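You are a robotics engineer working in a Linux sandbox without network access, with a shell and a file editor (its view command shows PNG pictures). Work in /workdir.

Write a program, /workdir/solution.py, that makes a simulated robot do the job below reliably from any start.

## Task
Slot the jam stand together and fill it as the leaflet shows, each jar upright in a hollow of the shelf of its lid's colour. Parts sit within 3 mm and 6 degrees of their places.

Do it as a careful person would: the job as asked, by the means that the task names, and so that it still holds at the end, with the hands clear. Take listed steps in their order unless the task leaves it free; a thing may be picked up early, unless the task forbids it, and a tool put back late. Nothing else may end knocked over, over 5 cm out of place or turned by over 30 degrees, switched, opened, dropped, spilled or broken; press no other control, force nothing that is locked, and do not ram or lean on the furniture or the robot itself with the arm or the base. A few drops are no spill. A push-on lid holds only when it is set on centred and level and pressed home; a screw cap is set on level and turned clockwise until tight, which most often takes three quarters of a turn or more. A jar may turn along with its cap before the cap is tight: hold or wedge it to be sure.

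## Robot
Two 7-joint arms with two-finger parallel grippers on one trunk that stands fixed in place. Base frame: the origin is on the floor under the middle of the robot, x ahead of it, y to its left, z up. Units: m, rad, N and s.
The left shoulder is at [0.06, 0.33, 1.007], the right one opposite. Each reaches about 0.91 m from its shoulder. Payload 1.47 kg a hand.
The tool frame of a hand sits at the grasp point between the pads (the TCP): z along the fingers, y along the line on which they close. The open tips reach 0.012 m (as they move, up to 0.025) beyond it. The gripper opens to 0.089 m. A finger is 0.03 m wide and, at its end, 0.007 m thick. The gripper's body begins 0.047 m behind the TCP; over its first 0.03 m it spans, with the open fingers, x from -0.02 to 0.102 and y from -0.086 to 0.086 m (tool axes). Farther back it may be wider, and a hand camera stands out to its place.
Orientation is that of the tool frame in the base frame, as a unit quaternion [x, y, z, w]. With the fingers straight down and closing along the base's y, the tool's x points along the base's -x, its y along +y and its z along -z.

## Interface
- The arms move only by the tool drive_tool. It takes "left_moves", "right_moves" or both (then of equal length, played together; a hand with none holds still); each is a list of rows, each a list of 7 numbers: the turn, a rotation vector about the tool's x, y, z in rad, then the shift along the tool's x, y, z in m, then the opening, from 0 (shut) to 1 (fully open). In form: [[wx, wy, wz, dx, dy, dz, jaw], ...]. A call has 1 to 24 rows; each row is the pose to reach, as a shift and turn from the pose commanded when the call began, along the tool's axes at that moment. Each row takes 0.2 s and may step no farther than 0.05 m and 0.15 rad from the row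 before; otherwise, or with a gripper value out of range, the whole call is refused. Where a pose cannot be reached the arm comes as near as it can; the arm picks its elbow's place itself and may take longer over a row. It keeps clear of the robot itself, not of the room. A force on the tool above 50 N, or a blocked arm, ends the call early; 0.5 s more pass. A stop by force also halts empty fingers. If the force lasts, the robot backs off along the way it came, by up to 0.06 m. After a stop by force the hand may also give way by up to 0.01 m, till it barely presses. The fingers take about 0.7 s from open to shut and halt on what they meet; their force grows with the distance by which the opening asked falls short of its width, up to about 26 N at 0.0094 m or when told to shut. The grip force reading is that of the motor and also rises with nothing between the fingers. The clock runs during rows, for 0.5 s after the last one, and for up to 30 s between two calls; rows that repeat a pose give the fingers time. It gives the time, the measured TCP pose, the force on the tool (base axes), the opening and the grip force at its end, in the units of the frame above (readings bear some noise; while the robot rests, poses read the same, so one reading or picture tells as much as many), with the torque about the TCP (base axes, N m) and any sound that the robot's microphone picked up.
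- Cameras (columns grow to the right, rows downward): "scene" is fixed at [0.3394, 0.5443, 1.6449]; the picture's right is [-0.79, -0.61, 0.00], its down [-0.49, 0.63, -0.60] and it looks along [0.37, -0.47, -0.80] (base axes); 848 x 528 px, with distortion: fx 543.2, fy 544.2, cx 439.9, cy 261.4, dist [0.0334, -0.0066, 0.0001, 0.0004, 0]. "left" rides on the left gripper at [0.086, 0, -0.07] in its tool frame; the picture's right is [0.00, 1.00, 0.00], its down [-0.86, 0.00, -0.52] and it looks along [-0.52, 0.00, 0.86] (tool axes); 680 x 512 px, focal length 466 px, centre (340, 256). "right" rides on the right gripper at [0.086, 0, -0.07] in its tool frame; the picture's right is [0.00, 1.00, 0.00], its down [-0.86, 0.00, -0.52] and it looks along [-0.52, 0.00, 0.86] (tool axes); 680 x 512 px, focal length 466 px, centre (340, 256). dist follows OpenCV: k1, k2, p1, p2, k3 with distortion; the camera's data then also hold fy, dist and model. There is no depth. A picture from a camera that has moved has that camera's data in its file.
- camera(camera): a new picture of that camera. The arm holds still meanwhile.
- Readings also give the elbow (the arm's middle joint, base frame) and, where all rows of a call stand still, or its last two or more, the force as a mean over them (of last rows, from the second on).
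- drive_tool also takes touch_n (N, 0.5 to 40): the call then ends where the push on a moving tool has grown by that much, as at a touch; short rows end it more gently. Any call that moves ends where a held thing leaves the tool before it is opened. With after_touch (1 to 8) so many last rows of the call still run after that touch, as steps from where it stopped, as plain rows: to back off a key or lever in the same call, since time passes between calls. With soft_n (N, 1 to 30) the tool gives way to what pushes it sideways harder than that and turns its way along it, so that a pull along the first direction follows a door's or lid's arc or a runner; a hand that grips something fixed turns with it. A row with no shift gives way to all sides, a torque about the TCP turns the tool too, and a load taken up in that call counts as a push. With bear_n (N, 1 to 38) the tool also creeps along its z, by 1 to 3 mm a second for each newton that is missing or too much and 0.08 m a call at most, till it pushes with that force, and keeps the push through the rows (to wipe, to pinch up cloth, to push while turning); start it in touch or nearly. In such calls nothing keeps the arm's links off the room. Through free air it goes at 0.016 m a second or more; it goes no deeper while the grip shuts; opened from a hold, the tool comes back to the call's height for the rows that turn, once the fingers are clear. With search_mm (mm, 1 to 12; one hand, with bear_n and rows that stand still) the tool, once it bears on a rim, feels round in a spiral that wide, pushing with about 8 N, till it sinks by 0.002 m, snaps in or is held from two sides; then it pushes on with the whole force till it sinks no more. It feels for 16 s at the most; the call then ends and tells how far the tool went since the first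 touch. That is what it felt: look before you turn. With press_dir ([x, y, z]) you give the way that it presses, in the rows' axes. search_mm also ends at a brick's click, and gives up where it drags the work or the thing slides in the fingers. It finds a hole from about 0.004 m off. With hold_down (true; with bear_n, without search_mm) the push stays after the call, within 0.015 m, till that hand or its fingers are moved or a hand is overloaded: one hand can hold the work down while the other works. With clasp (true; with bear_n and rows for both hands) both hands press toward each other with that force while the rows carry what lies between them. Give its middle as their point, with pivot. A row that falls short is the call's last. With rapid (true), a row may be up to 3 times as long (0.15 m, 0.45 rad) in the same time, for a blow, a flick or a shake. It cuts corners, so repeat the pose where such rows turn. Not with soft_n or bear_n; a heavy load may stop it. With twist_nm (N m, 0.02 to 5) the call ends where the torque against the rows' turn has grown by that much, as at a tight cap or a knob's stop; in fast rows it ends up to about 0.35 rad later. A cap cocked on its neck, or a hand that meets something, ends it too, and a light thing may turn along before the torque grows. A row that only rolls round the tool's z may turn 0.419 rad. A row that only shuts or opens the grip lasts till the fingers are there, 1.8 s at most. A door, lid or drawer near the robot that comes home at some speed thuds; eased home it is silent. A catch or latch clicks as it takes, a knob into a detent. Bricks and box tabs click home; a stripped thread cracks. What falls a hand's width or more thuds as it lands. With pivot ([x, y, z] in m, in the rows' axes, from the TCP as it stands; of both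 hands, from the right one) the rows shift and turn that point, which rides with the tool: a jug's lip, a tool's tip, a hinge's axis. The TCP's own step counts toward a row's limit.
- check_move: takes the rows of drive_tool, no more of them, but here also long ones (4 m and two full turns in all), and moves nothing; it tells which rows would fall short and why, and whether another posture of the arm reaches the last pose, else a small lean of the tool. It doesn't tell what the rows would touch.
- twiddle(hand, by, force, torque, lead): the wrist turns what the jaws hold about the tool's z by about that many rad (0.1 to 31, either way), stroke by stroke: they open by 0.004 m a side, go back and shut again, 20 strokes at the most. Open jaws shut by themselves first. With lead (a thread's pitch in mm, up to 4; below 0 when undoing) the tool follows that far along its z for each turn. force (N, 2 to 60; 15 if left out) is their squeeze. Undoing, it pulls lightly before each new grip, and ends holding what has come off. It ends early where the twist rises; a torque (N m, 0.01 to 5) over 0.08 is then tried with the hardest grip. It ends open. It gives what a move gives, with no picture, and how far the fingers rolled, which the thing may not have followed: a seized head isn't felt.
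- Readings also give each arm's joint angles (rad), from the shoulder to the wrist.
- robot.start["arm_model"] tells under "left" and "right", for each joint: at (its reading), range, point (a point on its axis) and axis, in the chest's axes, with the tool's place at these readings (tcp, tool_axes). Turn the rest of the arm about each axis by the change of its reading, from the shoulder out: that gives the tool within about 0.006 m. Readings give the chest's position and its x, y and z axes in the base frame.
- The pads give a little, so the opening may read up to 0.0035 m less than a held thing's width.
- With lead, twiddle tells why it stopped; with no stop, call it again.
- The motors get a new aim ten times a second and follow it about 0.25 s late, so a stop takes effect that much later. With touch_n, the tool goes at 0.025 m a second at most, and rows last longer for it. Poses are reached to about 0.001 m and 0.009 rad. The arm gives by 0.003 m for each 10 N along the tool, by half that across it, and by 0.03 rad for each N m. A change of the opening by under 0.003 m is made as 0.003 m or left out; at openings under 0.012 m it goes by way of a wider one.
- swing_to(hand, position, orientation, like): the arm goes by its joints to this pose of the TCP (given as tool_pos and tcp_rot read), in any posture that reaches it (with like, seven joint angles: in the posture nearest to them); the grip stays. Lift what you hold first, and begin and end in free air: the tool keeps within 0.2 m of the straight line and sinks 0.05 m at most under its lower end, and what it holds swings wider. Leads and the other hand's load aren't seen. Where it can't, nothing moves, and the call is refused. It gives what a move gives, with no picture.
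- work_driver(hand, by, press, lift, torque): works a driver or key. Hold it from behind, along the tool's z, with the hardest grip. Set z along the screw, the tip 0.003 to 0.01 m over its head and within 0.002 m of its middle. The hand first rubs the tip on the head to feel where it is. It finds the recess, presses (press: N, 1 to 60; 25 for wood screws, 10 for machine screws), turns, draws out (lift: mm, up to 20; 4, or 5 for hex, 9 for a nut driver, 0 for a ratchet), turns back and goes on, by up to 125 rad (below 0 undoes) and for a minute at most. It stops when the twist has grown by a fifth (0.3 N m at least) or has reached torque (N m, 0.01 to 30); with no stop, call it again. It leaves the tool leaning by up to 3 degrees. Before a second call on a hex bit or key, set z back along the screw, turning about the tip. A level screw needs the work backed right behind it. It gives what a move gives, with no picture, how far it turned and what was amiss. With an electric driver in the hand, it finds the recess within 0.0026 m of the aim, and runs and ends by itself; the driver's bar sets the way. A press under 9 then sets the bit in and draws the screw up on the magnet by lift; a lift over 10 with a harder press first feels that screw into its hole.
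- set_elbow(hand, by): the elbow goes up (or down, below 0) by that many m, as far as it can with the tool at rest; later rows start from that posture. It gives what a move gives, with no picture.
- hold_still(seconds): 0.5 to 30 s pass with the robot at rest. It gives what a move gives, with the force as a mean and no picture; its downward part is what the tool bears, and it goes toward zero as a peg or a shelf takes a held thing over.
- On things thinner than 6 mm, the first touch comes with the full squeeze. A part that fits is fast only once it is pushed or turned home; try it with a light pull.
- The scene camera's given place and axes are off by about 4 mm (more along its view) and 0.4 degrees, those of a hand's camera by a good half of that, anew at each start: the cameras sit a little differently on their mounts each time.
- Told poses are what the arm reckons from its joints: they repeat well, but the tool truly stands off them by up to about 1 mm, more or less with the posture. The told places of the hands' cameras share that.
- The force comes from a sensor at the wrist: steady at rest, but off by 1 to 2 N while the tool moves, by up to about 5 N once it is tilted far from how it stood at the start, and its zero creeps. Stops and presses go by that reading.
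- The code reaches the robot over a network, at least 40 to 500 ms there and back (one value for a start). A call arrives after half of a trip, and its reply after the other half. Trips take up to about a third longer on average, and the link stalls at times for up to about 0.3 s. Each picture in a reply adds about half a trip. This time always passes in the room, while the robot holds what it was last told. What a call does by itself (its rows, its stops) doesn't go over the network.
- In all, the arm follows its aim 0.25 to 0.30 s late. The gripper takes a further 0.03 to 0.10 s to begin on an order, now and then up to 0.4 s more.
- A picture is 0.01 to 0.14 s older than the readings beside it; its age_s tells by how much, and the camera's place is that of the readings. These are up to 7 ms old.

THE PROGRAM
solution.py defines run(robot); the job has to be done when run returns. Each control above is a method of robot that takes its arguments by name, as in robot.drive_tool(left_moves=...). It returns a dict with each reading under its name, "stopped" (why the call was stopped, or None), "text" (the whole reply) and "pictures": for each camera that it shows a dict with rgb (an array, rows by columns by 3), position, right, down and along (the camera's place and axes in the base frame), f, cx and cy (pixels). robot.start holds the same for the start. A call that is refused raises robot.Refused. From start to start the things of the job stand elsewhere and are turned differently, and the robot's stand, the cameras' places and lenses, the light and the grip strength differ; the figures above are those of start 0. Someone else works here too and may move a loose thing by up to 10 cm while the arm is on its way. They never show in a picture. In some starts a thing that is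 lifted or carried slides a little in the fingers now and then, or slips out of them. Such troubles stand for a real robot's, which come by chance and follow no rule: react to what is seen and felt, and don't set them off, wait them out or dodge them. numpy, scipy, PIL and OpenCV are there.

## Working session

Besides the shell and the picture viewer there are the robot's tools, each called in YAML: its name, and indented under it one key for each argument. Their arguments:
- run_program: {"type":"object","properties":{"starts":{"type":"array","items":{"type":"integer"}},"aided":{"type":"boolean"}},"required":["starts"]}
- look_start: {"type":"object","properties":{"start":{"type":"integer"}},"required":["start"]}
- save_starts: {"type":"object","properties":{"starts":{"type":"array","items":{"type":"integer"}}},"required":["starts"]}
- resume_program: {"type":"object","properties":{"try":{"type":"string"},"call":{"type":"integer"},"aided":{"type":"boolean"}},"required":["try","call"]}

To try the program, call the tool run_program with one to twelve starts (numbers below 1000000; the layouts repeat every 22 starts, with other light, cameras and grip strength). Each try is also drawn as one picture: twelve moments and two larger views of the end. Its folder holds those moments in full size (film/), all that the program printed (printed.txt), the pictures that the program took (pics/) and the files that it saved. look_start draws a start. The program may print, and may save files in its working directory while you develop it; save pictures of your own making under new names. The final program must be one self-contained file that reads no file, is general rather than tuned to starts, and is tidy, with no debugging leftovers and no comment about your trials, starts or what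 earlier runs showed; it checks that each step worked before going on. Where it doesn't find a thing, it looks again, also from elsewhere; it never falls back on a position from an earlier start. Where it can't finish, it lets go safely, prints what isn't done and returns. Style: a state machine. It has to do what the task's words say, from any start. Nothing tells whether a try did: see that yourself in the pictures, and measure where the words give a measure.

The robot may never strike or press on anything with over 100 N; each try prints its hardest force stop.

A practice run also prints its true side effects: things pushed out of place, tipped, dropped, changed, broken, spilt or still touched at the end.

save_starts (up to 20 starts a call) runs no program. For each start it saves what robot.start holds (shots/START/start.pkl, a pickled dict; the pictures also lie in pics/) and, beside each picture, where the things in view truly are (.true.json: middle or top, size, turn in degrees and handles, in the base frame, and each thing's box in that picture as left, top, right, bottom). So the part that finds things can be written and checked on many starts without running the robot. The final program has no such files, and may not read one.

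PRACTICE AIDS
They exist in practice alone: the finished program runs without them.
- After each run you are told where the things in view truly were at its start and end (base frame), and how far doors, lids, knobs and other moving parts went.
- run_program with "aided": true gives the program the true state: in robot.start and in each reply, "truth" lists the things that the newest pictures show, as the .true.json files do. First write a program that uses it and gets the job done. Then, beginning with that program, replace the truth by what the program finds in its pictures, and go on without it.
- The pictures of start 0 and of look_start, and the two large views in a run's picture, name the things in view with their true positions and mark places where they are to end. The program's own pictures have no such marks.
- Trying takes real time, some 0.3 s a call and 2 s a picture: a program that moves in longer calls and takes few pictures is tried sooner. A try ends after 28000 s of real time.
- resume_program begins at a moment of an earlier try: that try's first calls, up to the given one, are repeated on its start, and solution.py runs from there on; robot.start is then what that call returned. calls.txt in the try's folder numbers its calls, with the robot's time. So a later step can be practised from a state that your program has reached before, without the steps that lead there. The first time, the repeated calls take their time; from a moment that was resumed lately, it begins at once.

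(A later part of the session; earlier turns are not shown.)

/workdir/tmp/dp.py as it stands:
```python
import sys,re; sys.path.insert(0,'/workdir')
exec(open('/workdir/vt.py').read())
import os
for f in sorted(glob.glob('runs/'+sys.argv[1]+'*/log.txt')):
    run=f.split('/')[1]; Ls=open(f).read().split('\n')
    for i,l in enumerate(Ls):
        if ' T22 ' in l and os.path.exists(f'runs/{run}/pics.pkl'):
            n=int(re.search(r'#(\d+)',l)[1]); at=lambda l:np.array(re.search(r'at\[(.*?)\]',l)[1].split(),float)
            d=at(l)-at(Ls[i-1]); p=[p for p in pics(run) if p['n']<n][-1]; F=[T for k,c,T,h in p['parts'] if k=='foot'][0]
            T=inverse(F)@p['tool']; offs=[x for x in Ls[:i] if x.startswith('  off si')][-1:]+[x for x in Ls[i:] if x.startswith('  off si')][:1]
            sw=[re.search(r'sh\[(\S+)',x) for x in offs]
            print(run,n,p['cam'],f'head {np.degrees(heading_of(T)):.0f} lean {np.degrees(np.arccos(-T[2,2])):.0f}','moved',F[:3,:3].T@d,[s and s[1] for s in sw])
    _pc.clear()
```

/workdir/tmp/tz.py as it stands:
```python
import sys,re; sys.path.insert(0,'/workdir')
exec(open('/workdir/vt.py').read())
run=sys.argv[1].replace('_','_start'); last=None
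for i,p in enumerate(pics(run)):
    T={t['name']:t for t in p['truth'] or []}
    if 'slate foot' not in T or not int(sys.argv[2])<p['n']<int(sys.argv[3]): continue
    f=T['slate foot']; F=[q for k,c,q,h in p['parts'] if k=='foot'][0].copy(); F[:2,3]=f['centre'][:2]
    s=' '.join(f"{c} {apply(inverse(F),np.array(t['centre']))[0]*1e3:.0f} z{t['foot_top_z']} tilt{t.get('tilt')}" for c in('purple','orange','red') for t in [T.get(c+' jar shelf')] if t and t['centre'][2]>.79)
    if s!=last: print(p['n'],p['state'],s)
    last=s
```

```bash
cd /workdir && grep "  off si" runs/036_start93/log.txt | uniq | cut -c1-140; python tmp/tz.py 036_93 0 600; cat src/f_world.py
```

```text
  off si[0.6 0.4 0.0]
  off si[1.3 0.4 0.3]
  off si[0.8 -0.2 -0.0] si[2.0 -0.1 -0.0] sh[1.3 0.0 -0.3]
  off si[2.0 -0.1 -0.0] si[1.4 -0.0 -0.0] sh[1.6 -0.1 -0.3] sh[1.3 -0.6 2.1]
  off si[2.3 -0.2 -0.0] si[2.2 -0.1 -0.0] sh[2.1 -0.1 -0.3] sh[1.5 -0.3 -0.4]
  off si[0.2 -0.1 -0.0] si[0.4 -0.1 -0.0] sh[0.4 -0.1 -0.5] sh[0.3 -0.2 -0.6]
  off si[-0.9 -0.0 -0.0] si[-2.1 -0.0 -0.0] sh[-1.3 -0.0 -0.4] sh[-1.2 -0.1 -0.5] sh[-0.8 -0.3 1.4]
  off si[-0.5 -0.1 -0.0] si[-1.5 -0.0 -0.0] sh[-0.8 -0.2 -0.2] sh[-0.7 -0.2 -0.4] sh[-0.6 -0.3 0.9] ja[-1.4 -0.6 -0.1] ja[-0.8 -0.6 -0.0] ja


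# ---------------------------------------------------------------- what is known of the table

TABLE_Z = 0.75
TABLE = Boxes.of([(100, 1500, -1200, 1200, 700, TABLE_Z / MM)])
WORK_AREA = np.array([(0.22, -0.8), (1.0, 0.65)])
KINDS = {FOOT: "foot", SIDE: "side", SHELF: "shelf", JAR: "jar"}
KIT = [(FOOT, None), *((SHELF, colour) for colour in STEP_Y), *2 * [(SIDE, None)],
       *3 * [(JAR, colour) for colour in STEP_Y]]
REST_HEIGHT = {FOOT: 20 * MM, SIDE: 18 * MM, SHELF: 23 * MM, JAR: 47 * MM}
SURE = {FOOT: 0.72, SIDE: 0.68, SHELF: 0.68, JAR: 0.58}
PROOF = {FOOT: 60, SIDE: 65, SHELF: 75, JAR: 40}
LABEL_PROOF = 30
DEPTH = {SIDE: TAB * MM, SHELF: (STEM + CROWN) * MM, JAR: HOLLOW_DEPTH * MM}
FACES = {FOOT: [], SIDE: [(0, 90, 0), (0, -90, 0), (0, 0, 0)], SHELF: [(0, 0, 0), (180, 0, 0), (90, 0, 0)],
         JAR: [(0, 0, 0), (180, 0, 0), (90, 0, 0)]}
LOOSE_DOUBT = {FOOT: spread(0.05, 0.2, 1.5, 0.3), SIDE: spread(0.7, 0.3, 0.7, 0.7),
               SHELF: spread(0.5, 0.5, 1.5, 1), JAR: spread(0.5, 0.1, 1.5, 1)}
SWAY = np.diag([0.02 * DEG, 0.5 * DEG, 0.2 * DEG, 0.7 * MM, 0.5 * MM, 0.03 * MM])
HUES = {"red": 4, "orange": 43, "purple": 255}


@dataclass(eq=False)
class Part:
    shape: Shape
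    colour: str
    pose: np.ndarray
    held: bool = False

    def __str__(self):
        return " ".join(filter(None, (self.colour, KINDS[self.shape])))


@dataclass(eq=False)
class Seat:
    """A place in the stand, in the foot's frame."""
    shape: Shape
    colour: str
    place: np.ndarray
    part: Part = None


def leaflet_seats():
    """The stand's places in the order of the leaflet."""
    seats = [Seat(SIDE, None, level(x * MM, 0, 0)) for x in (-SLOT_X, SLOT_X)]
    tops = {colour: level(0, y * MM, (STEP_Z[colour] + SHELF_THICKNESS) * MM) for colour, y in STEP_Y.items()}
    seats += [Seat(SHELF, colour, top) for colour, top in tops.items()]
    seats += [Seat(JAR, colour, top @ level(x * MM, 0, (JAR_HEIGHT - HOLLOW_DEPTH) * MM))
              for colour, top in tops.items() for x in HOLLOW_X]
    return seats


def tint(views, T, ring, z=0, share=1.0):
    """Median colour of the share of some points that is nearest to each camera, or None where they are hidden."""
    points, colours = apply(T, np.c_[ring, np.full(len(ring), z)] * MM), []
    for view in views:
        distance = np.linalg.norm(points - view.eye, axis=1)
        at = view.project(points[view.shows(points) & (distance <= np.quantile(distance, share))]).round().astype(int)
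        colours += list(view.rgb[at[:, 1], at[:, 0]])
    return np.median(colours, axis=0) if len(colours) > 5 else None


def shows_label(shape, T):
    return shape is JAR and T[2, 2] > 0.8


def colour_of(views, shape, T):
    """The colour of a shelf or of a jar's lid, or None if it has none of the kit's or lacks its white label."""
    rgb = None
    if shape is SHELF:
        rgb = tint(views, T, np.vstack([polygon(x, 0, 24, 16) for x in HOLLOW_X]))
    elif shows_label(shape, T):
        rgb, label = tint(views, T, polygon(0, 0, 16.8, 40)), tint(views, T, polygon(0, 0, 12.5, 40))
        if rgb is None or label is None or label.min() < 1.15 * rgb.min():
            return None
    elif shape is JAR:
        rgb = tint(views, T, polygon(0, 0, 19, 40), -5, 0.25)
    if rgb is None:
        return None
    hue, saturation, _ = cv2.cvtColor(np.float32([[rgb]]), cv2.COLOR_RGB2HSV)[0, 0]
    colour = min(HUES, key=lambda name: abs(wrap((hue - HUES[name]) * DEG)))
    return colour if saturation > 0.15 and abs(wrap((hue - HUES[colour]) * DEG)) < 40 * DEG else None


def resting(shape, T=np.eye(4)):
    """T, set level at the height at which the shape is laid out."""
    return level(*T[:2, 3], TABLE_Z + REST_HEIGHT[shape], yaw_of(T))


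def laid(shape, face, slope=(0, 0)):
    """A shape on one of its faces, with its middle over the origin and its lowest point level with that."""
    axes = turn((*slope, 0)) @ turn(np.array(face) * DEG)
    points = shape.edges.point @ axes.T
    low, high = points.min(0), points.max(0)
    return pose((*-(low + high)[:2] / 2, -low[2]), axes)


def fallen(shape, face, tilt):
    """Attitudes of a shape that has come down on a face, on top of anything, tilted any way."""
    heights = TABLE_Z + np.arange(0, 0.08 if tilt and shape is not JAR else 0.135, 0.018 if tilt else 0.011)
    return [moved(laid(shape, face, slope), height * UP)
            for slope in polygon(0, 0, tilt, 12 if tilt else 1) for height in heights]


def yaws_of(shape, face=(0, 0, 0)):
    return np.arange(0, 360, 3 if shape is not JAR else 15 if face[0] % 180 else 360) * DEG


def nearest_way(shape, T, like):
    """T, turned to that one of the shape's equal ways round which is nearest to `like`."""
    step = 2 * np.pi / SYMMETRY[shape] if shape is not JAR else 1e-6
    return T @ level(0, 0, 0, step * np.round(yaw_of(inverse(T) @ like) / step))


def around(place, reach):
    return np.array([place[:2] - reach, place[:2] + reach])


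class World:
    """The parts found so far, the stand's seats, and the berths in which the parts were laid out."""

    def __init__(self):
        self.parts, self.berths, self.lost = [], [], []
        self.seats = leaflet_seats()

    @property
    def foot(self):
        return next((part for part in self.parts if part.shape is FOOT), None)

    def stand(self):
        return [self.foot] + [seat.part for seat in self.seats if seat.part]

    def complete(self):
        return all(seat.part for seat in self.seats)

    def missing(self):
        return Counter(KIT) - Counter((part.shape, part.colour) for part in self.parts)

    def lacks(self, shape):
        return any(wanted is shape for wanted, _ in self.missing())

    def forget(self, part):
        self.parts = [other for other in self.parts if other is not part]
        self.lost.append(part)
        self.fill_seats()

    # -- what is in the way

    def solids(self, *but):
        return Boxes.join([TABLE] + [part.shape.boxes.at(part.pose) for part in self.parts if part not in but])

    def outward(self):
        """Level axes along the foot's edges, with x leading away from the robot."""
        return turn(wrap(4 * yaw_of(self.foot.pose)) / 4 * UP) if self.foot else np.eye(3)

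    def backdrop(self):
        """The room beyond the foot that is left to the leaning leaflet."""
        if not self.foot:
            return NOTHING
        beyond = pose((*self.foot.pose[:2, 3], TABLE_Z), self.outward()) @ pose((0.13, 0, 0), turn((0, 35 * DEG, 0)))
        return Boxes.of([(0, 250, -350, 350, 0, 330)]).at(beyond)

    def cover(self, part):
        """All that may hide a part's edges, or crowd them as a tab does its slot's."""
        in_slots = part.shape is SIDE and not part.held and part.pose[2, 2] > 0.98
        slots = Boxes.of([(-20, 20, -85, 85, -18, -0.5)] if in_slots else [])
        others = self.solids(part).at(pose(-MM * UP)).grown(np.array([2, 2, 0]) * MM)
        return Boxes.join([others, slots.at(part.pose)])

    def model(self, first, *others):
        """The shape that parts make together, in the frame of the first, and all that may hide it."""
        if not others:
            return first.shape, self.cover(first)
        placed = [(part.shape, inverse(first.pose) @ part.pose) for part in (first, *others)]
        edges = Edges.join(shape.edges.at(T) for shape, T in placed)
        tabs = Boxes.join(shape.boxes.at(T).grown(3 * MM) for shape, T in placed if shape in (SIDE, JAR))
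        filled = (edges.tone < 0) & tabs.contain(edges.point)
        return (Shape(edges.only(~filled), Boxes.join(shape.boxes.at(T) for shape, T in placed)),
                self.solids(first, *others))

    # -- finding and measuring

    def discover(self, views, shape, guesses, doubt, reaches=(6, 4, 3, 2)):
        """Add the missing parts of a shape that the pictures show near a guess, in a seat or where they were."""
        guesses = guesses + [self.goal(seat) for seat in self.seats if seat.shape is shape and self.is_ready(seat)]
        guesses += [part.pose for part in self.lost if part.shape is shape]

        def fitted(T):
            return fit(views, shape, T, doubt, self.cover(Part(shape, None, T)), reaches)

        fits = [seen for seen in map(fitted, guesses) if seen.support > 0.55]
        fits += [fitted(seen.pose @ SHELF_UNDERSIDE) for seen in fits if shape is SHELF]
        for seen in sorted(fits, key=lambda seen: -seen.proof):
            colour = colour_of(views, shape, seen.pose)
            free = shape.boxes.at(seen.pose).clearance(self.solids(shape is SIDE and self.foot)) > -6 * MM
            proof = seen.proof + LABEL_PROOF * shows_label(shape, seen.pose)
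            if seen.support > SURE[shape] and proof > PROOF[shape] and free and (shape, colour) in self.missing():
                self.parts.append(Part(shape, colour, seen.pose))

    def discover_resting(self, views, area, shapes=KINDS, doubt=spread(0.3, 2, 4, 0.5)):
        for shape in filter(self.lacks, shapes):
            maps = EdgeMaps(views, area, 2 * MM, 0.16, NOTHING)
            self.discover(views, shape, search(maps, shape, [resting(shape)], yaws_of(shape), 24), doubt)

    def discover_anyhow(self, views, area):
        for shape in filter(self.lacks, KINDS):
            fine = EdgeMaps(views, area, 2 * MM, 0.05 if shape is JAR else 0.16, NOTHING)
            guesses = search(fine, shape, [resting(shape)], yaws_of(shape), 24)
            maps = fine if shape is JAR else EdgeMaps(views, area, 4 * MM, 0.16, NOTHING)
            for face, tilt in itertools.product(FACES[shape], np.array([0, 10, 20, 32, 45]) * DEG):
                guesses += search(maps, shape, fallen(shape, face, tilt), yaws_of(shape, face), 16)
            self.discover(views, shape, guesses, spread(5, 3, 4, 8), (12, 12, 8, 8, 6, 4, 3, 2))

    def firmness(self, view, parts):
        shape, cover = self.model(*parts)
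        return firmness(view, shape, parts[0].pose, cover)

    def measure(self, views, part, doubt, **options):
        """Refine a part's pose where the pictures show it there; returns the fit."""
        seen = refit(views, part.shape, part.pose, doubt, self.cover(part), **options)
        if seen.support > SURE[part.shape]:
            part.pose = seen.pose
        return seen

    def sees(self, view, part, doubt, **options):
        return self.measure([view], part, doubt, **options).support > SURE[part.shape]

    def find_stand(self, view):
        """The fit of all that is built so far, where it stood or where it has been moved to."""
        shape, cover = self.model(*self.stand())
        doubt = spread(0.05, 1, 3, 0.4)
        seen = refit([view], shape, resting(FOOT, self.foot.pose), doubt, cover)
        if seen.evidence > 0.6 or not seen.count:
            return seen
        maps = EdgeMaps([view], around(self.foot.pose[:3, 3], 0.14), 2 * MM, 0.16, cover)
        places = search(maps, shape, [resting(FOOT)], yaw_of(self.foot.pose) + np.arange(-60, 61, 2) * DEG, 6)
        fits = [fit([view], shape, T, doubt, cover) for T in places]
        return max([seen] + [f for f in fits if f.evidence > 0.7 and f.count > 100], key=lambda f: f.evidence)

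    def locate_stand(self, views):
        """Take the stand to where the pictures show it on average, and make them agree; False if unseen."""
        found = {view: seen.pose for view, seen in zip(views, map(self.find_stand, views)) if seen.evidence > 0.6}
        if found:
            was = self.foot.pose
            now = was @ from_twist(np.mean([twist_of(inverse(was) @ T) for T in found.values()], 0))
            for part in self.stand():
                part.pose = now @ inverse(was) @ part.pose
            for view, T in found.items():
                view.told = now @ inverse(T) @ view.told
        return bool(found)

    def align(self, view, parts, doubt, **options):
        """Correct a view's camera pose by the parts that it shows."""
        shape, cover = self.model(*parts)
        T = parts[0].pose
        seen = refit([view], shape, T, adjoint(pose(view.eye - T[:3, 3])) @ doubt, cover, **options)
        if seen.evidence > 0.55:
            view.told = T @ inverse(seen.pose) @ view.told

    def register(self, views):
        """Take out the arm's errors, which differ by millimetres from one posture to the next."""
        of_stand = [view for view in views if self.foot and self.firmness(view, self.stand()) > 40]
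        self.locate_stand(of_stand)
        for view in views:
            if view not in of_stand and self.parts and self.firmness(view, self.parts) > 100:
                self.align(view, self.parts, spread(0.1, 0.2, 2, 0.7))

    def measure_foot(self, views):
        """Measure the foot on its own, as the stand on it may sway by several millimetres."""
        fits = [fit(views, FOOT, self.foot.pose @ level(x * MM, 0, 0), LOOSE_DOUBT[FOOT], self.cover(self.foot))
                for x in (0, -4, 4, -8, 8)]
        seen = max(fits, key=lambda seen: seen.support)
        if seen.evidence > 0.6:
            self.foot.pose = seen.pose

    def measure_side(self, views, side):
        """Measure a side that is half hidden, beginning from its slots in the foot and the top shelf."""
        seat = next(seat for seat in self.seats if seat.part is side)
        shelf = next(part for part in self.stand() if part.shape is SHELF)
        sway, _, height = apply(inverse(self.foot.pose), shelf.pose[:3, 3])
        side.pose = self.foot.pose @ seat.place @ pose(axes=turn((0, sway / height, 0)))
        self.measure(views, side, adjoint(pose(axes=side.pose[:3, :3])) @ SWAY, starts=0, reaches=(4, 3, 2, 2))

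    def review(self, views, place):
        """Measure each part near a place that the pictures should show, and forget those that are gone."""
        near = [part for part in self.parts if np.linalg.norm(part.pose[:2, 3] - place[:2]) < 0.2]
        shown = [part for part in near if sum(self.firmness(view, [part]) for view in views) > 20]
        loaded = [bearer.part for seat in self.seats if seat.part for bearer in self.bearers(seat)]
        support = {}
        for aligned in (False, True) if shown else ():
            for view in views if aligned else []:
                self.align(view, shown, spread(0.1, 0.1, 0.4, 0.3), starts=0, reaches=(3, 2, 2))
            for part in sorted(shown, key=lambda part: (part.shape is SIDE, -part.pose[2, 3])):
                if part.shape is FOOT:
                    self.measure_foot(views)
                elif part.shape is SIDE and part in loaded:
                    self.measure_side(views, part)
                else:
                    support[part] = self.measure(views, part, LOOSE_DOUBT[part.shape], starts=6).support
        for part in support:
            if support[part] < 0.5 and part not in loaded:
                self.forget(part)

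    # -- the stand

    def bearers(self, seat):
        """The seats whose parts carry this one's."""
        below = {SIDE: None, SHELF: (SIDE, None), JAR: (SHELF, seat.colour)}[seat.shape]
        return [other for other in self.seats if (other.shape, other.colour) == below]

    def goal(self, seat):
        """Where a seat's part has to go in, as the parts that carry it stand."""
        bearers = self.bearers(seat)
        if seat.shape is SIDE:
            return self.foot.pose @ seat.place
        if seat.shape is JAR:
            shelf = nearest_way(SHELF, bearers[0].part.pose, self.foot.pose)
            return shelf @ inverse(bearers[0].place) @ seat.place
        a, b = (apply(side.part.pose, seat.place[:3, 3]) for side in bearers)
        return level(*(a + b)[:2] / 2, (self.foot.pose @ seat.place)[2, 3], np.arctan2(*(b - a)[1::-1]))

    def is_ready(self, seat):
        return self.foot and all(bearer.part for bearer in self.bearers(seat))

    def sits_in(self, part, seat):
        """Whether all of a part has entered a seat, if not yet gone home; the stand may sway."""
        if (part.shape, part.colour) != (seat.shape, seat.colour) or not self.is_ready(seat):
            return False
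        place = self.goal(seat) if seat.shape is JAR else self.foot.pose @ seat.place
        points = part.shape.edges.point
        off = abs(apply(inverse(nearest_way(part.shape, place, part.pose)) @ part.pose, points) - points).max(0)
        return (off < (14 * MM, 6 * MM, DEPTH[part.shape] - 2 * MM)).all()

    def fill_seats(self):
        for seat in self.seats:
            seat.part = next((part for part in self.parts if self.sits_in(part, seat)), None)

    def next_step(self):
        """The empty seats of the leaflet's first unfinished step, and the loose parts for them."""
        empty = [seat for seat in self.seats if seat.part is None]
        loose = [part for part in self.parts if part not in self.stand()]
        return [[thing for thing in things if (thing.shape, thing.colour) == (empty[0].shape, empty[0].colour)]
                for things in (empty, loose)]

    def faults(self):
        """(distance, seat, push) for each push that the sides, or the shelves on them, need to stand true.

        A sway of the whole stand is taken out at the top shelf.
        """
        filled = [seat for seat in self.seats if seat.part and seat.shape is not JAR]
        for seat in filter(lambda seat: seat.shape is filled[-1].shape, filled):
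            true = inverse(seat.part.pose) @ nearest_way(seat.shape, self.foot.pose @ seat.place, seat.part.pose)
            for push in PUSHES[seat.shape]:
                distance = (apply(true, push.spot) - push.spot) @ push.way
                if distance > 1.5 * MM and (push.way[2] or seat.colour in (None, "purple")):
                    yield distance, seat, pushTraceback (most recent call last):
  File "/workdir/tmp/tz.py", line 7, in <module>
    f=T['slate foot']; F=[q for k,c,q,h in p['parts'] if k=='foot'][0].copy(); F[:2,3]=f['centre'][:2]
                         ~~~~~~~~~~~~~~~~~~~~~~~~~~~~~~~~~~~~~~~~~~^^^
IndexError: list index out of range
```

```bash
cd /workdir && sed -i 's/ T22 / T20 /' tmp/dp.py; python tmp/dp.py 036; for s in 82 84 86 88 89 93 94 96 99 100 101 107; do echo -n "$s "; grep "  off si" runs/036_start$s/log.txt | tail -1 | cut -c1-105; done; cat src/d_plan.py
```

```text
036_start107 180 left head 90 lean 4 moved [ 1.2  -0.21 -1.6 ] ['-1.1', '0.1']
036_start82 213 right head 180 lean 1 moved [-0.05 -0.5  -0.2 ] ['-0.2', '1.0']
036_start88 236 right head -90 lean 3 moved [-0.98 -0.64 -1.2 ] ['-0.6', '-0.4']
036_start89 188 left head 90 lean 1 moved [-0.36  0.35 -2.1 ] ['-1.9', '-0.9']
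036_start93 177 right head -90 lean 15 moved [ 1.19  0.19 -0.2 ] ['1.6', '2.1']
036_start96 252 right head 90 lean 2 moved [-0.73  0.33 -1.2 ] ['-0.7', '-0.2']
036_start99 211 right head -90 lean 4 moved [ 0.83  0.82 -1.  ] ['0.1', '-0.3']
82   off si[1.3 -0.2 -0.0] si[0.7 -0.2 -0.0] sh[0.6 -0.3 0.1] sh[0.6 0.0 0.4] sh[0.5 -0.2 0.0] ja[0.9 0.4 0.
84   off si[2.1 -0.2 -0.0] si[0.6 -0.0 0.0] sh[1.2 0.2 -0.8] sh[1.0 -0.2 -0.0] sh[0.7 0.1 -0.3] ja[0.6 -0.1 
86   off si[-0.2 -0.4 -0.0] si[0.4 -0.3 0.0] sh[0.4 -0.3 -0.7] sh[0.1 -0.5 -0.3] sh[-0.3 -0.4 -0.7] ja[0.7 -
88   off si[-0.6 -0.2 -0.0] si[0.3 -0.1 0.0] sh[-0.2 -0.2 -0.3] sh[-0.5 -0.3 -0.2] sh[-0.5 -0.5 -0.1] ja[-0.
89   off si[-0.1 -0.1 -0.0] si[0.2 -0.0 -0.0] sh[-0.2 -0.1 -0.3] sh[0.3 -0.0 -0.7] sh[0.2 -0.2 -0.9] ja[-0.4
93   off si[-0.5 -0.1 -0.0] si[-1.5 -0.0 -0.0] sh[-0.8 -0.2 -0.2] sh[-0.7 -0.2 -0.4] sh[-0.6 -0.3 0.9] ja[-1
94   off si[-0.1 -0.2 0.0] si[0.4 -0.1 -0.0] sh[-0.0 -0.2 -0.4] sh[0.0 -0.2 -0.2] sh[-0.1 -0.3 -0.7] ja[0.2 
96   off si[-0.4 -0.2 -0.0] si[0.0 -0.1 -0.0] sh[0.0 -0.2 -0.6] sh[-0.1 -0.2 -0.5] sh[0.3 0.0 -0.7] ja[-0.3 
99   off si[-0.6 -0.0 -0.0] si[-0.1 -0.0 -0.0] sh[-0.5 -0.2 -0.4] sh[-0.1 -0.2 0.4] sh[0.1 -0.3 -1.0] ja[-0.
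100   off si[-1.1 -0.3 -0.0] si[-1.1 -0.1 -0.0] sh[-0.9 -0.4 0.0] sh[-0.8 -0.3 0.6] sh[-0.6 -0.2 -0.1] ja[-1.
101   off si[0.4 -0.3 -0.0] si[0.7 -0.2 -0.0] sh[0.3 -0.2 -0.6] sh[0.0 -0.2 -0.8] sh[0.3 -0.3 -0.5] ja[0.2 0.
107   off si[-0.2 0.0 -0.0] si[-0.0 -0.0 -0.0] sh[0.0 -0.1 -0.4] sh[0.3 -0.0 -0.6] sh[0.2 -0.6 0.1] ja[-0.6 -


# ---------------------------------------------------------------- grasps

@dataclass(eq=False)
class Grasp:
    tool: np.ndarray        # the TCP in the part's frame
    opening: float          # to come down and to let go
    width: float            # what the shut gripper should read
    cost: float
    in_hollow: bool = False


def waterline(depth, lean):
    """How far ahead of its lowest corner, and how far behind it, a dipped pad passes through a top face."""
    return min(30 * np.cos(lean), depth / max(np.tan(lean), 1e-3)), depth * np.tan(lean)


def dipped(x, y, depth, width, heading, lean):
    """The TCP at which the pads dip `depth` under a top face, evenly about x, y (millimetres)."""
    axes, way = hand_down(heading, lean), np.copysign(1, lean)
    ahead, behind = waterline(depth, abs(lean))
    corner = apply(level(x, y, -depth, heading), (way * (behind - ahead) / 2, 0, 0)) * MM
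    return pose(corner + axes @ (way * 15 * MM, 0, -tip_reach(width * MM)), axes)


def side_grasps():
    """Across the thickness, best deep down and near the middle; else by the ends of the middle tab."""
    for way, lean, y, depth in itertools.product((-1, 1), (0, 15, 30, 45, 60), (-60, -25, 8, 35, 60), (20, 30, 40)):
        axes = hand_down(way * np.pi / 2, lean * DEG)
        z = max(z for colour, z in STEP_Z.items() if y > STEP_Y[colour] - 31) - depth
        tool = pose(np.array([0, y, z + 8]) * MM - (tip_reach(9 * MM) - 8 * MM) * axes[:, 2], axes)
        if z > 15 and hand_boxes(20 * MM).at(tool).clearance(SIDE.boxes) > 5 * MM:
            cost = ((y - 10) / 60) ** 2 + ((lean - 20) / 60) ** 2 + (40 - depth) / 60 + 0.1 * (way > 0)
            yield Grasp(tool, 20 * MM, 9 * MM, cost)
    for heading, lean in itertools.product((0, np.pi), np.array([15, 30, 45]) * DEG):
        axes = hand_down(heading, lean)
        tips = (STEP_Z["orange"] + 1.2 + 4.5 * np.tan(lean)) * MM * UP
        yield Grasp(pose(tips - tip_reach(22 * MM) * axes[:, 2], axes), 30 * MM, 22 * MM, 0.8 + lean ** 2)


def fallen_side_grasps():
    """From either face: by the top step, aslant so that it can be stood up, or from edge to edge."""
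    for way in (-1, 1):
        face = pose((way * 4.5 * MM, 0, 0), np.array([(0, 0, 1), (0, -way, 0), (way, 0, 0)]).T)
        for heading, lean in ((np.pi, 60), (np.pi, 45), (np.pi, 30), (np.pi, 15), (0, -25), (0, -15)):
            tool = face @ dipped(82 if lean != 60 else 84, -way * 61, 7, 61, heading, lean * DEG)
            yield Grasp(tool, 69 * MM, 61 * MM, 1.5 + ((45 - abs(lean)) / 40) ** 2)
        for heading, lean in itertools.product((-np.pi / 2, np.pi / 2), np.array([0, 20, 40]) * DEG):
            for z, y, width, cost in ((40, 0, 80, 1.0), (32.5, -28, 65, 1.3), (20, -61, 64, 2.0)):
                tool = face @ dipped(z, -way * y, 7, width, heading, lean)
                if pad_boxes((width + 8) * MM).at(tool).clearance(SIDE.boxes) > MM:
                    yield Grasp(tool, (width + 8) * MM, width * MM, cost + lean ** 2)


def shelf_grasps():
    """Across the width; else by the wall in front of a hollow, or, least firmly, from one hollow to another."""
    for heading, lean in itertools.product((0, np.pi), np.array([0, 20, 30, 42, 55]) * DEG):
        for x in (-58, -29, 0, 29, 58):
            yield Grasp(dipped(x, 0, 8.5, 58, heading, lean), 70 * MM, 58 * MM, (x / 70) ** 2 + 0.5 * lean ** 2)
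        wall = 10 if lean else 16
        pinches = [(x, wall / 2 - 29, wall, heading, 0.3 + 1.2 * lean + (x / 40) ** 2) for x in HOLLOW_X]
        spans = [(0, 79, 3 + lean)] if lean else [(-29, 31.5, 0.6), (29, 31.5, 0.6)]
        pinches += [(x, 0, width, heading + np.pi / 2, cost) for x, width, cost in spans]
        for x, y, width, way, cost in pinches:
            yield Grasp(dipped(x, y, 5.2, width, way, lean), min(width + 12, 86) * MM, width * MM, cost, True)


def fallen_shelf_grasps():
    """Across the width from underneath, across the thickness from a long edge, or from corner to corner."""
    ways = [(180, 5, 8.5, 58, 0), (-90, 29, 20, 10, 0.5), *((roll, -3, 8.5, 58, 3) for roll in (-20, 20, 160, 200))]
    for roll, top, depth, width, cost in ways:
        face = pose(-SHELF_THICKNESS / 2 * MM * UP, turn((roll * DEG, 0, 0))) @ pose(top * MM * UP)
        for x, heading, lean in itertools.product((-70, -30, 30, 70), (0, np.pi), np.array([0, 25, 45]) * DEG):
            yield Grasp(face @ dipped(x, 0, depth, width, heading, lean), (width + 12) * MM, width * MM,
                        cost + (x / 70) ** 2 + 0.5 * lean ** 2)


def round_jar(depth, lean, beyond):
    """The TCP with the tips that far beyond the point of a jar's axis at a depth (millimetres, degrees)."""
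    axes = hand_down(0, lean * DEG)
    return pose(-depth * MM * UP - (tip_reach(38 * MM) - beyond * MM) * axes[:, 2], axes)


def jar_grasps():
    """By the lid; a fallen jar from any side by the lid, the middle or the glass, or from end to end."""
    for lean in (10, 20, 30, 40, 50):
        yield Grasp(round_jar(12, lean, 12), 47 * MM, 37.5 * MM, ((lean - 20) / 50) ** 2)
    for depth, lean in itertools.product((6, 20, 33), range(-160, 181, 20)):
        if 8 < depth + 6 * np.cos(lean * DEG) < 30 or 60 < abs(lean) < 120:
            yield Grasp(round_jar(depth, lean, 6), 47 * MM, 37.5 * MM, 2)
    for roll in (-np.pi / 2, np.pi / 2):
        yield Grasp(round_jar(JAR_HEIGHT / 2, 90, 4) @ level(0, 0, 0, roll), 51 * MM, JAR_HEIGHT * MM, 2.5)


GRASPS = {SIDE: [*side_grasps(), *fallen_side_grasps()], SHELF: [*shelf_grasps(), *fallen_shelf_grasps()],
          JAR: list(jar_grasps())}
SYMMETRY = {FOOT: 1, SIDE: 1, SHELF: 2, JAR: 24}


@dataclass(eq=False)
class Push:
    """A way to move one spot of a seated part with the shut fingers; all in the part's frame."""
    spot: np.ndarray
    way: np.ndarray
    tools: list             # TCP poses that stand off by PUSH_GAP


PUSH_GAP = 3 * MM


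def pushes(tops, sunk, half_length):
    """Down on the top spots, and sideways level with the first; at the ends or in the hollows (millimetres)."""
    def tools(x, y, z, depth, headings):
        return [level(0, 0, z * MM) @ dipped(x, y, depth, 0, heading * DEG, lean * DEG)
                for heading in headings for lean in (0, 20, 40)]

    off = PUSH_GAP / MM
    for x, y, z in tops:
        down = tools(x, y, z + sunk + off, sunk, range(0, 360, 45))
        down += tools(np.copysign(half_length, x), y, z + 0.5 + off, 0.5, (-90, 90)) if x else []
        yield Push(np.array([x, y, z]) * MM, -UP, down)
    _, y, z = tops[0]
    for way in (-1, 1):
        sideways = tools(-way * (half_length + 7 + off), y, z, 5.5, (-90, 90))
        sideways += [dipped(x + way * (18.7 - off - sum(waterline(4.5, lean)) / 2), y, 4.5, 0, np.pi * (way > 0), lean)
                     for x, _, _ in tops for lean in (20 * DEG, 35 * DEG) if x]
        yield Push(np.array([0, y, z]) * MM, np.array([way, 0, 0]), sideways)


PUSHES = {SIDE: list(pushes([(0, STEP_Y[c], STEP_Z[c] + STEM + CROWN) for c in ("purple", "red")], 0.5, 4.5)),
          SHELF: list(pushes([(x, 0, 0) for x in HOLLOW_X[::2]], HOLLOW_DEPTH, 110))}


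def skew(tool):
    """How far a pushing hand is from standing upright and square to the part."""
    return 1 + tool[2, 2] + abs(tool[0, 1] * tool[1, 1])


def way_out(tool):
    """The steepest direction along the pads: the way to come and go without brushing what they grip."""
    way = UP - tool[2, 1] * tool[:3, 1]
    return way / np.linalg.norm(way)


def effort(kinematics, tool, opening, obstacles):
    """How hard and how tight it is to come down to a tool pose; infinite where it can't be done."""
    if tool[2, 2] > -0.2 or abs(wrap(heading_of(tool) - kinematics.bearing(tool[:3, 3]))) > 2.6:
        return np.inf
    low, high = kinematics.best(tool), kinematics.best(moved(tool, 0.025 * UP))
    if low is None or high is None:
        return np.inf
    strain, _, elbow, wrist = low
    hand = gripper_boxes(opening)
    room = min(hand.at(moved(tool, rise * way_out(tool))).clearance(obstacles, 8 * MM) for rise in (0, 0.025, 0.06))
    arm = Boxes.join([rod(elbow, wrist, 0.05), rod(wrist, apply(tool, (0, 0, -0.2)), 0.05)])
    if room < 0.8 * MM or arm.clearance(obstacles) < 5 * MM:
        return np.inf
    return max(strain, high[0]) + 1.5 * MM / room + 2 * tool[2, 1] ** 2


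def ways_round(T, count):
    return [T @ level(0, 0, 0, 2 * np.pi * k / count) for k in range(count)]


def easiest(kinematics, shape, T, grasp, obstacles):
    """(effort, pose) for the easiest of the ways round in which a shape can be taken to lie at T."""
    ways = ways_round(T, SYMMETRY[shape])
    return min(((effort(kinematics, P @ grasp.tool, grasp.opening, obstacles), P) for P in ways),
               key=lambda way: way[0])


SWING_HEIGHT = 1.1
STAND_BACK = 0.11


def backed(tool, distance):
    return tool @ pose((0, 0, -distance))


def leave_room(grasps, way):
    """Whether two hands can hold a part at once, the second that way round, and each can draw back from it."""
    a, b = (gripper_boxes(grasp.opening) for grasp in grasps)
    return all(a.at(backed(grasps[0].tool, p)).clearance(b.at(way @ backed(grasps[1].tool, q))) > 7 * MM
               for p, q in ((0, 0), (0.03, 0), (0, 0.03), (0.07, 0), (0, 0.07)))


def meeting(arms, tools, place):
    """(strain, pose) for a part that two arms hold over a place, from their own sides, by tools in its frame."""
    across = UP[[0, 2, 1]] * np.sign(arms[1].shoulder[1])
    facing = Rotation.align_vectors([across], [tools[0][:3, 2] - tools[1][:3, 2]])[0].as_matrix()
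    best = np.inf, None
    for roll in np.arange(0, 360, 15) * DEG:
        T = pose((*place, SWING_HEIGHT + 0.06), turn(roll * across) @ facing) @ pose(-(tools[0] + tools[1])[:3, 3] / 2)
        stops = [(arm, T @ backed(tool, back)) for arm, tool in zip(arms, tools) for back in (0, STAND_BACK)]
        postures = [arm.best(stop) if stop[2, 3] > SWING_HEIGHT else None for arm, stop in stops]
        if all(postures):
            best = min(best, (sum(posture[0] for posture in postures) / 2, T), key=lambda way: way[0])
    return best


# ---------------------------------------------------------------- routes

def route(kinematics, start, goal, body, obstacles, room):
    """Poses that lead up, across and down, as low as leaves the body room; the wrist never winds up."""
    ends = start, goal
    away = [wrap(heading_of(T) - kinematics.bearing(T[:3, 3])) for T in ends]
    leans = [pose(axes=turn(-heading_of(T) * UP) @ T[:3, :3]) for T in ends]

    def on_the_way(share, z):
        place = np.append(start[:2, 3] + share * (goal[:2, 3] - start[:2, 3]), z)
        heading = kinematics.bearing(place) + away[0] + share * (away[1] - away[0])
        return kinematics.within_reach(level(*place, heading) @ blend(*leans, share))

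    count = 2 + int(np.linalg.norm(goal[:2, 3] - start[:2, 3]) / 0.02 + abs(away[1] - away[0]) / 0.15)
    for height in max(start[2, 3], goal[2, 3]) + np.arange(0, 0.2, 0.015):
        across = [on_the_way(share, height) for share in np.linspace(0, 1, count)]
        if all(body.at(T).clearance(obstacles, room) >= room for T in across):
            break
    up = [on_the_way(0, z) for z in np.arange(start[2, 3] + 0.02, height, 0.02)]
    down = [on_the_way(1, z) for z in np.arange(height - 0.02, goal[2, 3], -0.02)]
    return [*up, across[0], *across, across[-1], *down, goal]


CAMERA_PLACE = np.array([0.085, 0.0, -0.07])
CAMERA_PITCH = 31 * DEG
CLEAR_OF_TRUNK = 0.19


def viewpoint(kinematics, target, offset, heading, obstacles):
    """A tool pose from which the camera looks at the target, from as near that offset as there is room."""
    bearing = kinematics.bearing(target)
    for back in sorted(np.arange(-0.2, 0.6, 0.04), key=abs):
        sight = offset - apply(level(0, 0, 0, bearing), (back, 0, 0))
        slant = Rotation.from_quat([*np.cross(UP, sight), np.linalg.norm(sight) + sight[2]]).as_matrix()
        axes = slant @ hand_down(bearing + heading, CAMERA_PITCH)
        tool = pose(target + sight - axes @ CAMERA_PLACE, axes)
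        posture = tool[0, 3] > CLEAR_OF_TRUNK and kinematics.best(tool)
        if posture and posture[0] < 0.6 and gripper_boxes(FULL_OPENING).at(tool).clearance(obstacles) > 0.02:
            return tool
    return None
```

```bash
cd /workdir && for s in 78 74 81; do echo == $s; grep -B2 "met something" runs/032_start$s/log.txt | cut -c1-150 | sed 's/the force on the tool changed by as much.*/TOUCH/' | head -24; cat runs/032_start$s/printed.txt | tail -14 | cut -c1-140; done
```

```text
== 78
GRASP #525 t1014
  #526 t1016 r n2 T3 at[601.4 -192.4 790.3] err[0.3 -0.7 5.8] F[-2.3 0.0 1.6] w47.4  TOUCH
!! GRASP: the fingers met something above the red jar
--
GRASP #543 t1077
  #544 t1080 r n2 T3 at[601.8 -191.2 790.2] err[0.0 -0.2 5.7] F[-2.5 0.6 1.6] w47.4  TOUCH
!! GRASP: the fingers met something above the red jar
--
GRASP #561 t1140
  #562 t1143 r n2 T3 at[601.3 -192.1 789.9] err[0.3 -0.5 5.5] F[-2.4 0.2 2.2] w46.6  TOUCH
!! GRASP: the fingers met something above the red jar
--
GRASP #580 t1203
  #581 t1206 r n2 T3 at[603.7 -190.6 786.8] err[0.2 0.1 2.4] F[-2.2 0.1 2.7] w46.6  TOUCH
!! GRASP: the fingers met something above the red jar
--
GRASP #598 t1265
  #599 t1268 r n2 T3 at[601.4 -191.8 789.6] err[0.2 -0.6 5.1] F[-2.1 -0.3 3.3] w47.4  TOUCH
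!! GRASP: the fingers met something above the red jar
--
GRASP #617 t1330
  #618 t1333 r n2 T3 at[602.4 -191.3 790.4] err[0.9 -0.2 5.9] F[-2.2 -0.3 3.7] w46.2  TOUCH
!! GRASP: the fingers met something above the red jar
#171 press [('1.9', 'purple shelf', -1)]
#266 CARRY: the part left the fingers
#361 CARRY: the part left the fingers
#379 press [('1.6', 'red shelf', -3)]
#397 press [('4.8', 'purple shelf', -1)]
#509 CARRY: the part left the fingers
#526 GRASP: the fingers met something above the red jar
#544 GRASP: the fingers met something above the red jar
#562 GRASP: the fingers met something above the red jar
#581 GRASP: the fingers met something above the red jar
#599 GRASP: the fingers met something above the red jar
#618 GRASP: the fingers met something above the red jar
#723 The stand is built and filled.
#724 t 1535.9 MB 461
== 74
GRASP #361 t729
  #362 t731 r n2 T3 at[855.1 -154.4 810.9] err[0.4 0.9 28.6] F[1.2 1.0 0.0] w50.8  TOUCH
!! GRASP: the fingers met something above the purple jar
--
GRASP #375 t777
  #376 t779 r n2 T3 at[855.8 -155.1 810.0] err[-0.0 -0.6 25.6] F[0.8 1.0 0.0] w50.8  TOUCH
!! GRASP: the fingers met something above the purple jar
--
GRASP #389 t822
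  #390 t824 r n2 T3 at[855.2 -155.1 805.3] err[0.3 0.6 22.4] F[0.9 1.2 0.0] w50.8  TOUCH
!! GRASP: the fingers met something above the purple jar
#178 press [('1.9', 'purple shelf', -1)]
#236 press [('1.5', 'red shelf', -3)]
#254 press [('6.1', 'purple shelf', -1)]
#270 press [('2.6', 'purple shelf', -1)]
#322 CARRY: the part left the fingers
#348 APPROACH: the purple jar is not where it was
#362 GRASP: the fingers met something above the purple jar
#376 GRASP: the fingers met something above the purple jar
#390 GRASP: the fingers met something above the purple jar
#403 Not done: still to be put in: purple jar, purple jar, orange jar, orange jar, orange jar, red jar, red jar, red jar
#404 t 869.6 MB 462
== 81
#33 missing [('jar', 'purple')]
#261 CARRY: the part left the fingers
#318 Not done: still to be put in: purple jar, orange jar, orange jar, orange jar, red jar, red jar, red jar
#319 t 658.8 MB 461
```

```bash
cd /workdir && cat src/e_arm.py; cat src/log.py | head -100
```

```text
# ---------------------------------------------------------------- one arm

SQUEEZE = 10 * MM
OUTWARD_GIVE = 0.38


class Setback(Exception):
    """A step has not worked out."""


class FellShort(Setback):
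    """The arm has not reached a pose in the posture that it came in."""


def require(condition, trouble):
    if not condition:
        raise Setback(trouble)


class Arm:
    """Drives one arm and keeps its readings; `aim` is the pose last commanded, `grip` the width of its load."""

    def __init__(self, robot, hand):
        self.robot, self.hand = robot, hand
        self.kinematics = Kinematics(robot.start["arm_model"][hand], np.array(robot.start["chest position"]))
        side = np.sign(self.kinematics.shoulder[1])
        self.rest = pose((0.33, 0.58 * side, 1.15), hand_down(0.7 * side))
        self.mount, self.calibrated = np.eye(4), False
        self.note(robot.start)
        self.aim, self.opening, self.grip = self.pose, FULL_OPENING, None
        self.first_view = View(robot.start["pictures"][hand])
        self.camera_place = inverse(self.pose) @ self.first_view.told

    def note(self, reply):
        place, quaternion, self.width, self.joints = (
            reply[f"{self.hand}_{name}"] for name in ("tool_pos", "tcp_rot", "gripper_width", "joint angles"))
        self.pose = pose(place, Rotation.from_quat(quaternion).as_matrix())

    def holding(self):
        return self.grip is not None and abs(self.width - self.grip) < 4 * MM

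    def drive(self, waypoints, pace=0.04, **touch):
        """Move through the poses; False if a touch that was asked for has ended the move."""
        path = []
        for A, B in zip([self.aim, *waypoints], waypoints):
            distance, angle = gap(A, B)
            count = int(max(distance / pace, angle / 0.14)) + 1
            path += [blend(A, B, (k + 1) / count) for k in range(count)]
        for first in range(0, len(path), 24):
            leg = path[first:first + 24]
            rows = [[*twist_of(inverse(self.aim) @ T).tolist(), self.opening / FULL_OPENING] for T in leg]
            reply = self.robot.drive_tool(**{f"{self.hand}_moves": rows}, **touch)
            self.note(reply)
            passed = (blend(A, B, k / 50) for A, B in zip([self.aim, *leg], leg) for k in range(51))
            self.aim = min(passed, key=self.distance) if reply["stopped"] else leg[-1]
            if self.distance(self.aim) > 8 * MM:
                self.aim = self.pose
                if not reply["stopped"]:
                    raise FellShort("the arm fell short")
            require(self.grip is None or self.holding(), "the part left the fingers")
            if reply["stopped"]:
                require(touch, "the move was stopped")
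                return False
        return True

    def distance(self, T):
        return np.dot(gap(T, self.pose), (1, 0.1))

    def shift(self, vector, **options):
        return self.drive([moved(self.aim, vector)], **options)

    def push(self, vector, force):
        """Move by the vector with at most that force, making up for what the arm gives."""
        way, goal = vector / np.linalg.norm(vector), self.aim[:3, 3] + vector
        for _ in range(3):
            short = (goal - self.pose[:3, 3]) @ way
            if short < 0.6 * MM or not self.shift(short * way, pace=3 * MM, touch_n=force):
                return

    def bear_down(self, home, force):
        """Go down to a pose and on till the force is there; as the arm gives outward under it, the aim draws in."""
        way = apply(level(0, 0, 0, self.kinematics.bearing(home[:3, 3])), (-OUTWARD_GIVE, 0, -1))
        self.drive([home, moved(home, (10 + 1.2 * force) * MM * way)], pace=3 * MM, touch_n=force)

    def rise(self, height):
        """Go up by that much, or as far as the arm can."""
        steps = np.linspace(0, height, 2 + int(height / 0.03))[1:] if height > 0 else []
        with contextlib.suppress(Setback):
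            self.drive([self.kinematics.within_reach(moved(self.aim, step * UP)) for step in steps])

    def close_on(self, grasp):
        """Shut the fingers; where they don't find the grasp's width, open them again and return False."""
        self.set_opening(max(grasp.width - SQUEEZE, 0.0))
        self.grip = grasp.width
        if not self.holding():
            self.set_opening(grasp.opening)
        return self.holding()

    def set_opening(self, opening):
        self.opening, self.grip = opening, None
        self.drive([self.aim, self.aim])

    def swing(self, T, joints):
        """Go by the joints to a pose that is given in absolute terms; False if the robot refuses."""
        try:
            self.note(self.robot.swing_to(hand=self.hand, position=T[:3, 3].tolist(), like=list(map(float, joints)),
                                          orientation=Rotation.from_matrix(T[:3, :3]).as_quat().tolist()))
        except self.robot.Refused:
            return False
        self.aim = T if self.distance(T) < 8 * MM else self.pose
        return True

    def is_high(self):
        return self.pose[2, 3] > SWING_HEIGHT - 0.04

    def heave(self):
        """Lift the hand by the shoulder alone, as the arm can in any posture."""
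        ways = [[self.kinematics.tool_at(self.joints + way * angle * np.eye(7)[1]) for angle in np.arange(0, 0.6, 0.03)]
                for way in (-1, 1)]
        rising = max(ways, key=lambda poses: poses[1][2, 3])
        self.drive(list(itertools.takewhile(lambda T: T[2, 3] < SWING_HEIGHT + 0.01, rising)))

    def high_above(self, goal):
        return self.kinematics.within_reach(moved(goal, max(SWING_HEIGHT - goal[2, 3], 0) * UP))

    def swing_over(self, goal):
        """Rise and go by the joints to a high goal, or to high above a low one, in the posture that suits it."""
        above = self.high_above(goal)
        posture = self.kinematics.best(goal) or self.kinematics.best(above)
        self.rise(SWING_HEIGHT - self.aim[2, 3])
        if not self.is_high():
            self.heave()
        return posture and self.is_high() and self.swing(above, posture[1])

    def turn_over(self, goal):
        """Swing over; where the robot refuses, go there in rows that turn the joints evenly."""
        if not self.swing_over(goal):
            posture = self.kinematics.best(self.high_above(goal))
            require(posture, "the place is out of reach")
            self.drive([self.high_above(self.kinematics.tool_at(joints))
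                        for joints in np.linspace(self.joints, posture[1], 20)])

    def settle(self):
        """Command the aim anew, so that no error of relative moves remains."""
        self.swing(self.aim, self.joints)

    def twisted(self):
        posture = self.kinematics.best(self.aim)
        return posture is None or abs(posture[1] - self.joints).max() > 1.6

    def outlook(self, tool, picture=None):
        """The camera's view from a tool pose; without a picture it only tells what would show."""
        view = copy.copy(self.first_view) if picture is None else View(picture)
        if picture is None:
            view.told = tool @ self.camera_place
        view.mount, view.screens = self.mount, gripper_boxes(self.width, camera=False).grown(2 * MM).at(tool)
        return view

    def look(self):
        return self.outlook(self.pose, self.robot.camera(camera=self.hand)["pictures"][self.hand])

# ======== dev logging
import pickle,sys,time,traceback,resource
np.set_printoptions(precision=1,suppress=True,linewidth=200)
_L=open('log.txt','w'); _P=[]; _J=[None]; _T=[0]; _S=[]
def L(*a): _print(*a,file=_L); _L.flush()
_print=print
def print(*a): _print(f'#{_J[0].robot.n}',*a); L('!!',*a)
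def _v(a,k=1e3): return '['+' '.join(f'{x*k:.1f}' for x in a)+']'
class Spy:
    def __init__(s,r): s.r=r; s.start=r.start; s.Refused=r.Refused; s.n=0; s.last=r.start; s.drop=None; s.dropped=set()
    def __getattr__(s,name):
        def call(**k):
            s.n+=1; cut=False
            if name=='drive_tool' and s.drop is not None:
                key=[q for q in k if q.endswith('_moves')][0]; rows=k[key]
                if s.drop<len(rows):
                    k[key]=rows[:s.drop]+[r[:6]+[min(1,r[6]+.25)] for r in (rows+rows[-1:]*2)[s.drop:s.drop+3]]; k[key]=k[key][:24]; cut=True; s.drop=None
                else: s.drop-=len(rows)
            try:
                r=getattr(s.r,name)(**k)
                if cut: r['stopped']='injected drop'
            except s.r.Refused as e: L(f'  #{s.n} REFUSED',name,str(e)[:200]); raise
            _T[0]=r.get('clock',_T[0])
            if name=='camera':
                c=k['camera']; p=dict(r['pictures'][c]); p['rgb']=cv2.imencode('.jpg',np.asarray(p['rgb']),[cv2.IMWRITE_JPEG_QUALITY,92,cv2.IMWRITE_JPEG_SAMPLING_FACTOR,cv2.IMWRITE_JPEG_SAMPLING_FACTOR_444])[1]
                j=_J[0]; a=j.arms.get(c)
                _P.append(dict(n=s.n,cam=c,pic=p,truth=r.get('truth'),mount=a and a.mount,tool=a and a.pose,width=a and a.width,state=getattr(j,'_state',''),
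                   parts=[(KINDS[q.shape],q.colour,q.pose.copy(),q.held) for q in j.world.parts],fits=[]))
                L(f'  #{s.n} pic {len(_P)-1} {c}')
            else:
                s.last=r; x=[l for l in r['text'].split('\n') if 'heard' in l or 'thud' in l]
                if x: L(f'  #{s.n} SOUND',x)
            return r
        return call
def _wrap(cls,name,after):
    f=getattr(cls,name)
    def g(self,*a,**k):
        return after(f,self,*a,**k)
    setattr(cls,name,g)
def _drive(f,self,wp,*a,**k):
    j=_J[0]; step=len(j.world.stand())
    if getattr(j,'_state','')=='carry' and step in DROPS and step not in self.robot.dropped and len(wp)>12:
        self.robot.dropped.add(step); self.robot.drop=int(np.random.default_rng().uniform(0,.85)*len(wp))
    try: return f(self,wp,*a,**k)
    finally:
      if wp:
        e=self.pose[:3,3]-wp[-1][:3,3]; t=_J[0].transfer; h=''; last=self.robot.last
        if t and t.in_hand is not None and getattr(_J[0],'_state','') in('seat','release'): h=' home'+_v(self.pose[:3,3]-(t.end@inverse(t.in_hand))[:3,3])
        L(f'  #{self.robot.n} t{_T[0]:.0f} {self.hand[0]} n{len(wp)} {"T%g"%k["touch_n"] if "touch_n" in k else ""} at{_v(self.pose[:3,3])}{h or " err"+_v(e)} F{_v(last[self.hand+"_force"],1)} w{self.width*1e3:.1f}',(last['stopped'] or '').split(':')[-1][:42],_v(self.joints,1) if len(wp)>8 else '')
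_wrap(Arm,'drive',_drive)
def _swing(f,self,T,like):
    p=self.pose; q=np.array(self.joints); r=f(self,T,like); L(f'  #{self.robot.n} t{_T[0]:.0f} {self.hand[0]} swing by{_v(self.pose[:3,3]-p[:3,3])} dq{abs(self.joints-q).max():.1f} off{abs(np.array(like)-self.joints).max():.1f}',self.robot.last['stopped'] or ''); return r
_wrap(Arm,'swing',_swing)
_refit=refit
def refit(view,shape,guess,*a,**k):
    r=_refit(view,shape,guess,*a,**k)
    if getattr(_J[0],'_state','')!='survey':
        L(f'     fit {KINDS.get(shape,"stand")} n{r.count} s{r.support:.2f} d{_v(twist_of(inverse(guess)@r.pose))}')
        for p in _P[-len(view):]: p['fits'].append((KINDS.get(shape,'foot'),guess,r.pose))
    return r
def _discover(f,self,views,*a):
    n=len(self.parts); f(self,views,*a)
    for p in self.parts[n:]:
        if _J[0]._state!='survey': L(f'     found {p} at{_v(p.pose[:3,3])} z{_v(p.pose[:3,2],100)}')
        for q in _P[-len(views):]: q['fits'].append((KINDS[p.shape],p.pose,p.pose))
_wrap(World,'discover',_discover)
def _forget(f,self,p): L('     forget',p,_v(p.pose[:3,3])); f(self,p)
_wrap(World,'forget',_forget)
def _state(name):
    def after(f,self):
        self._state=name; L(f'{name.upper()} #{self.robot.n} t{_T[0]:.0f}'); W=self.world
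        if name=='plan': _S.append(dict(n=self.robot.n,parts=[(KINDS[q.shape],q.colour,q.pose.tolist()) for q in W.parts],berths=[(KINDS[q.shape],q.colour,q.pose.tolist()) for q in W.berths],mounts={h:a.mount.tolist() for h,a in self.arms.items()}))
        if name=='press': print('press',[(f'{d*1e3:.1f}',str(s.part),int(p.way@(1,2,3))) for d,s,p in self.faults()])
        if name=='plan' and STOP_AFTER and len(W.stand())>STOP_AFTER and not self.faults(): return State.FINISH
        r=f(self); t=self.transfer
        if name=='survey':
            L('  mounts',[_v(twist_of(a.mount)) for a in self.arms.values()])
            if W.missing(): print('missing',[(KINDS[a],b) for a,b in W.missing().elements()])
        if name=='plan' and t and r is State.APPROACH:
            L(f'  == {t.part} {t.arm.hand} cost {t.cost:.1f} lean {np.degrees(np.arccos(-t.grasp.tool[2,2])):.0f} at{_v(t.grasp.tool[:3,3])} w{t.grasp.width*1e3:.0f} from{_v(t.start[:3,3])} to{_v(t.end[:3,3])}','' if t.seat else 'RELAY' if not t.onward else f'PASS lean {np.degrees(np.arccos(-t.onward.grasp.tool[2,2])):.0f} at{_v(t.onward.grasp.tool[:3,3])}')
        if name in('check','inspect'):
            L('  off',' '.join(f'{KINDS[s.shape][:2]}'+_v(apply(inverse(W.foot.pose),apply(s.part.pose,q))-apply(s.place,q)) for s in W.seats for q in[(0,.061,.108) if s.shape is SIDE else (0,0,0)] if s.part and (name=='inspect' or s.part is t.part)))
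        return r
    _wrap(Job,name,after)
for _s in State:
    if _s is not State.END: _state(_s.name.lower())
STOP_AFTER=0; RESUME=None; DROPS=()
def run(robot):
    if RESUME: robot.start['pictures']={c:robot.camera(camera=c)['pictures'][c] for c in ('left','right')}
    spy=Spy(robot); j=_J[0]=Job(spy); j.robot=spy
    try:
        if RESUME:
            SH={v:k for k,v in KINDS.items()}
            j.world.parts,j.world.berths=([Part(SH[k],c,np.array(T)) for k,c,T in RESUME[key]] for key in('parts','berths')); j.world.fill_seats()
            for h,a in j.arms.items(): a.mount=np.array(RESUME['mounts'][h]); a.calibrated=True; a.opening=min(a.width,FULL_OPENING); a.settle()
        j.run(); [j.robot.camera(camera=c) for c in ('scene',)]
    except Exception: traceback.print_exc(file=sys.stdout); traceback.print_exc(file=_L)
    print('t',_T[0],'MB',resource.getrusage(0).ru_maxrss//1024); pickle.dump(_P[:260],open('pics.pkl','wb')); pickle.dump(_S,open('plans.pkl','wb')); _L.close()
```

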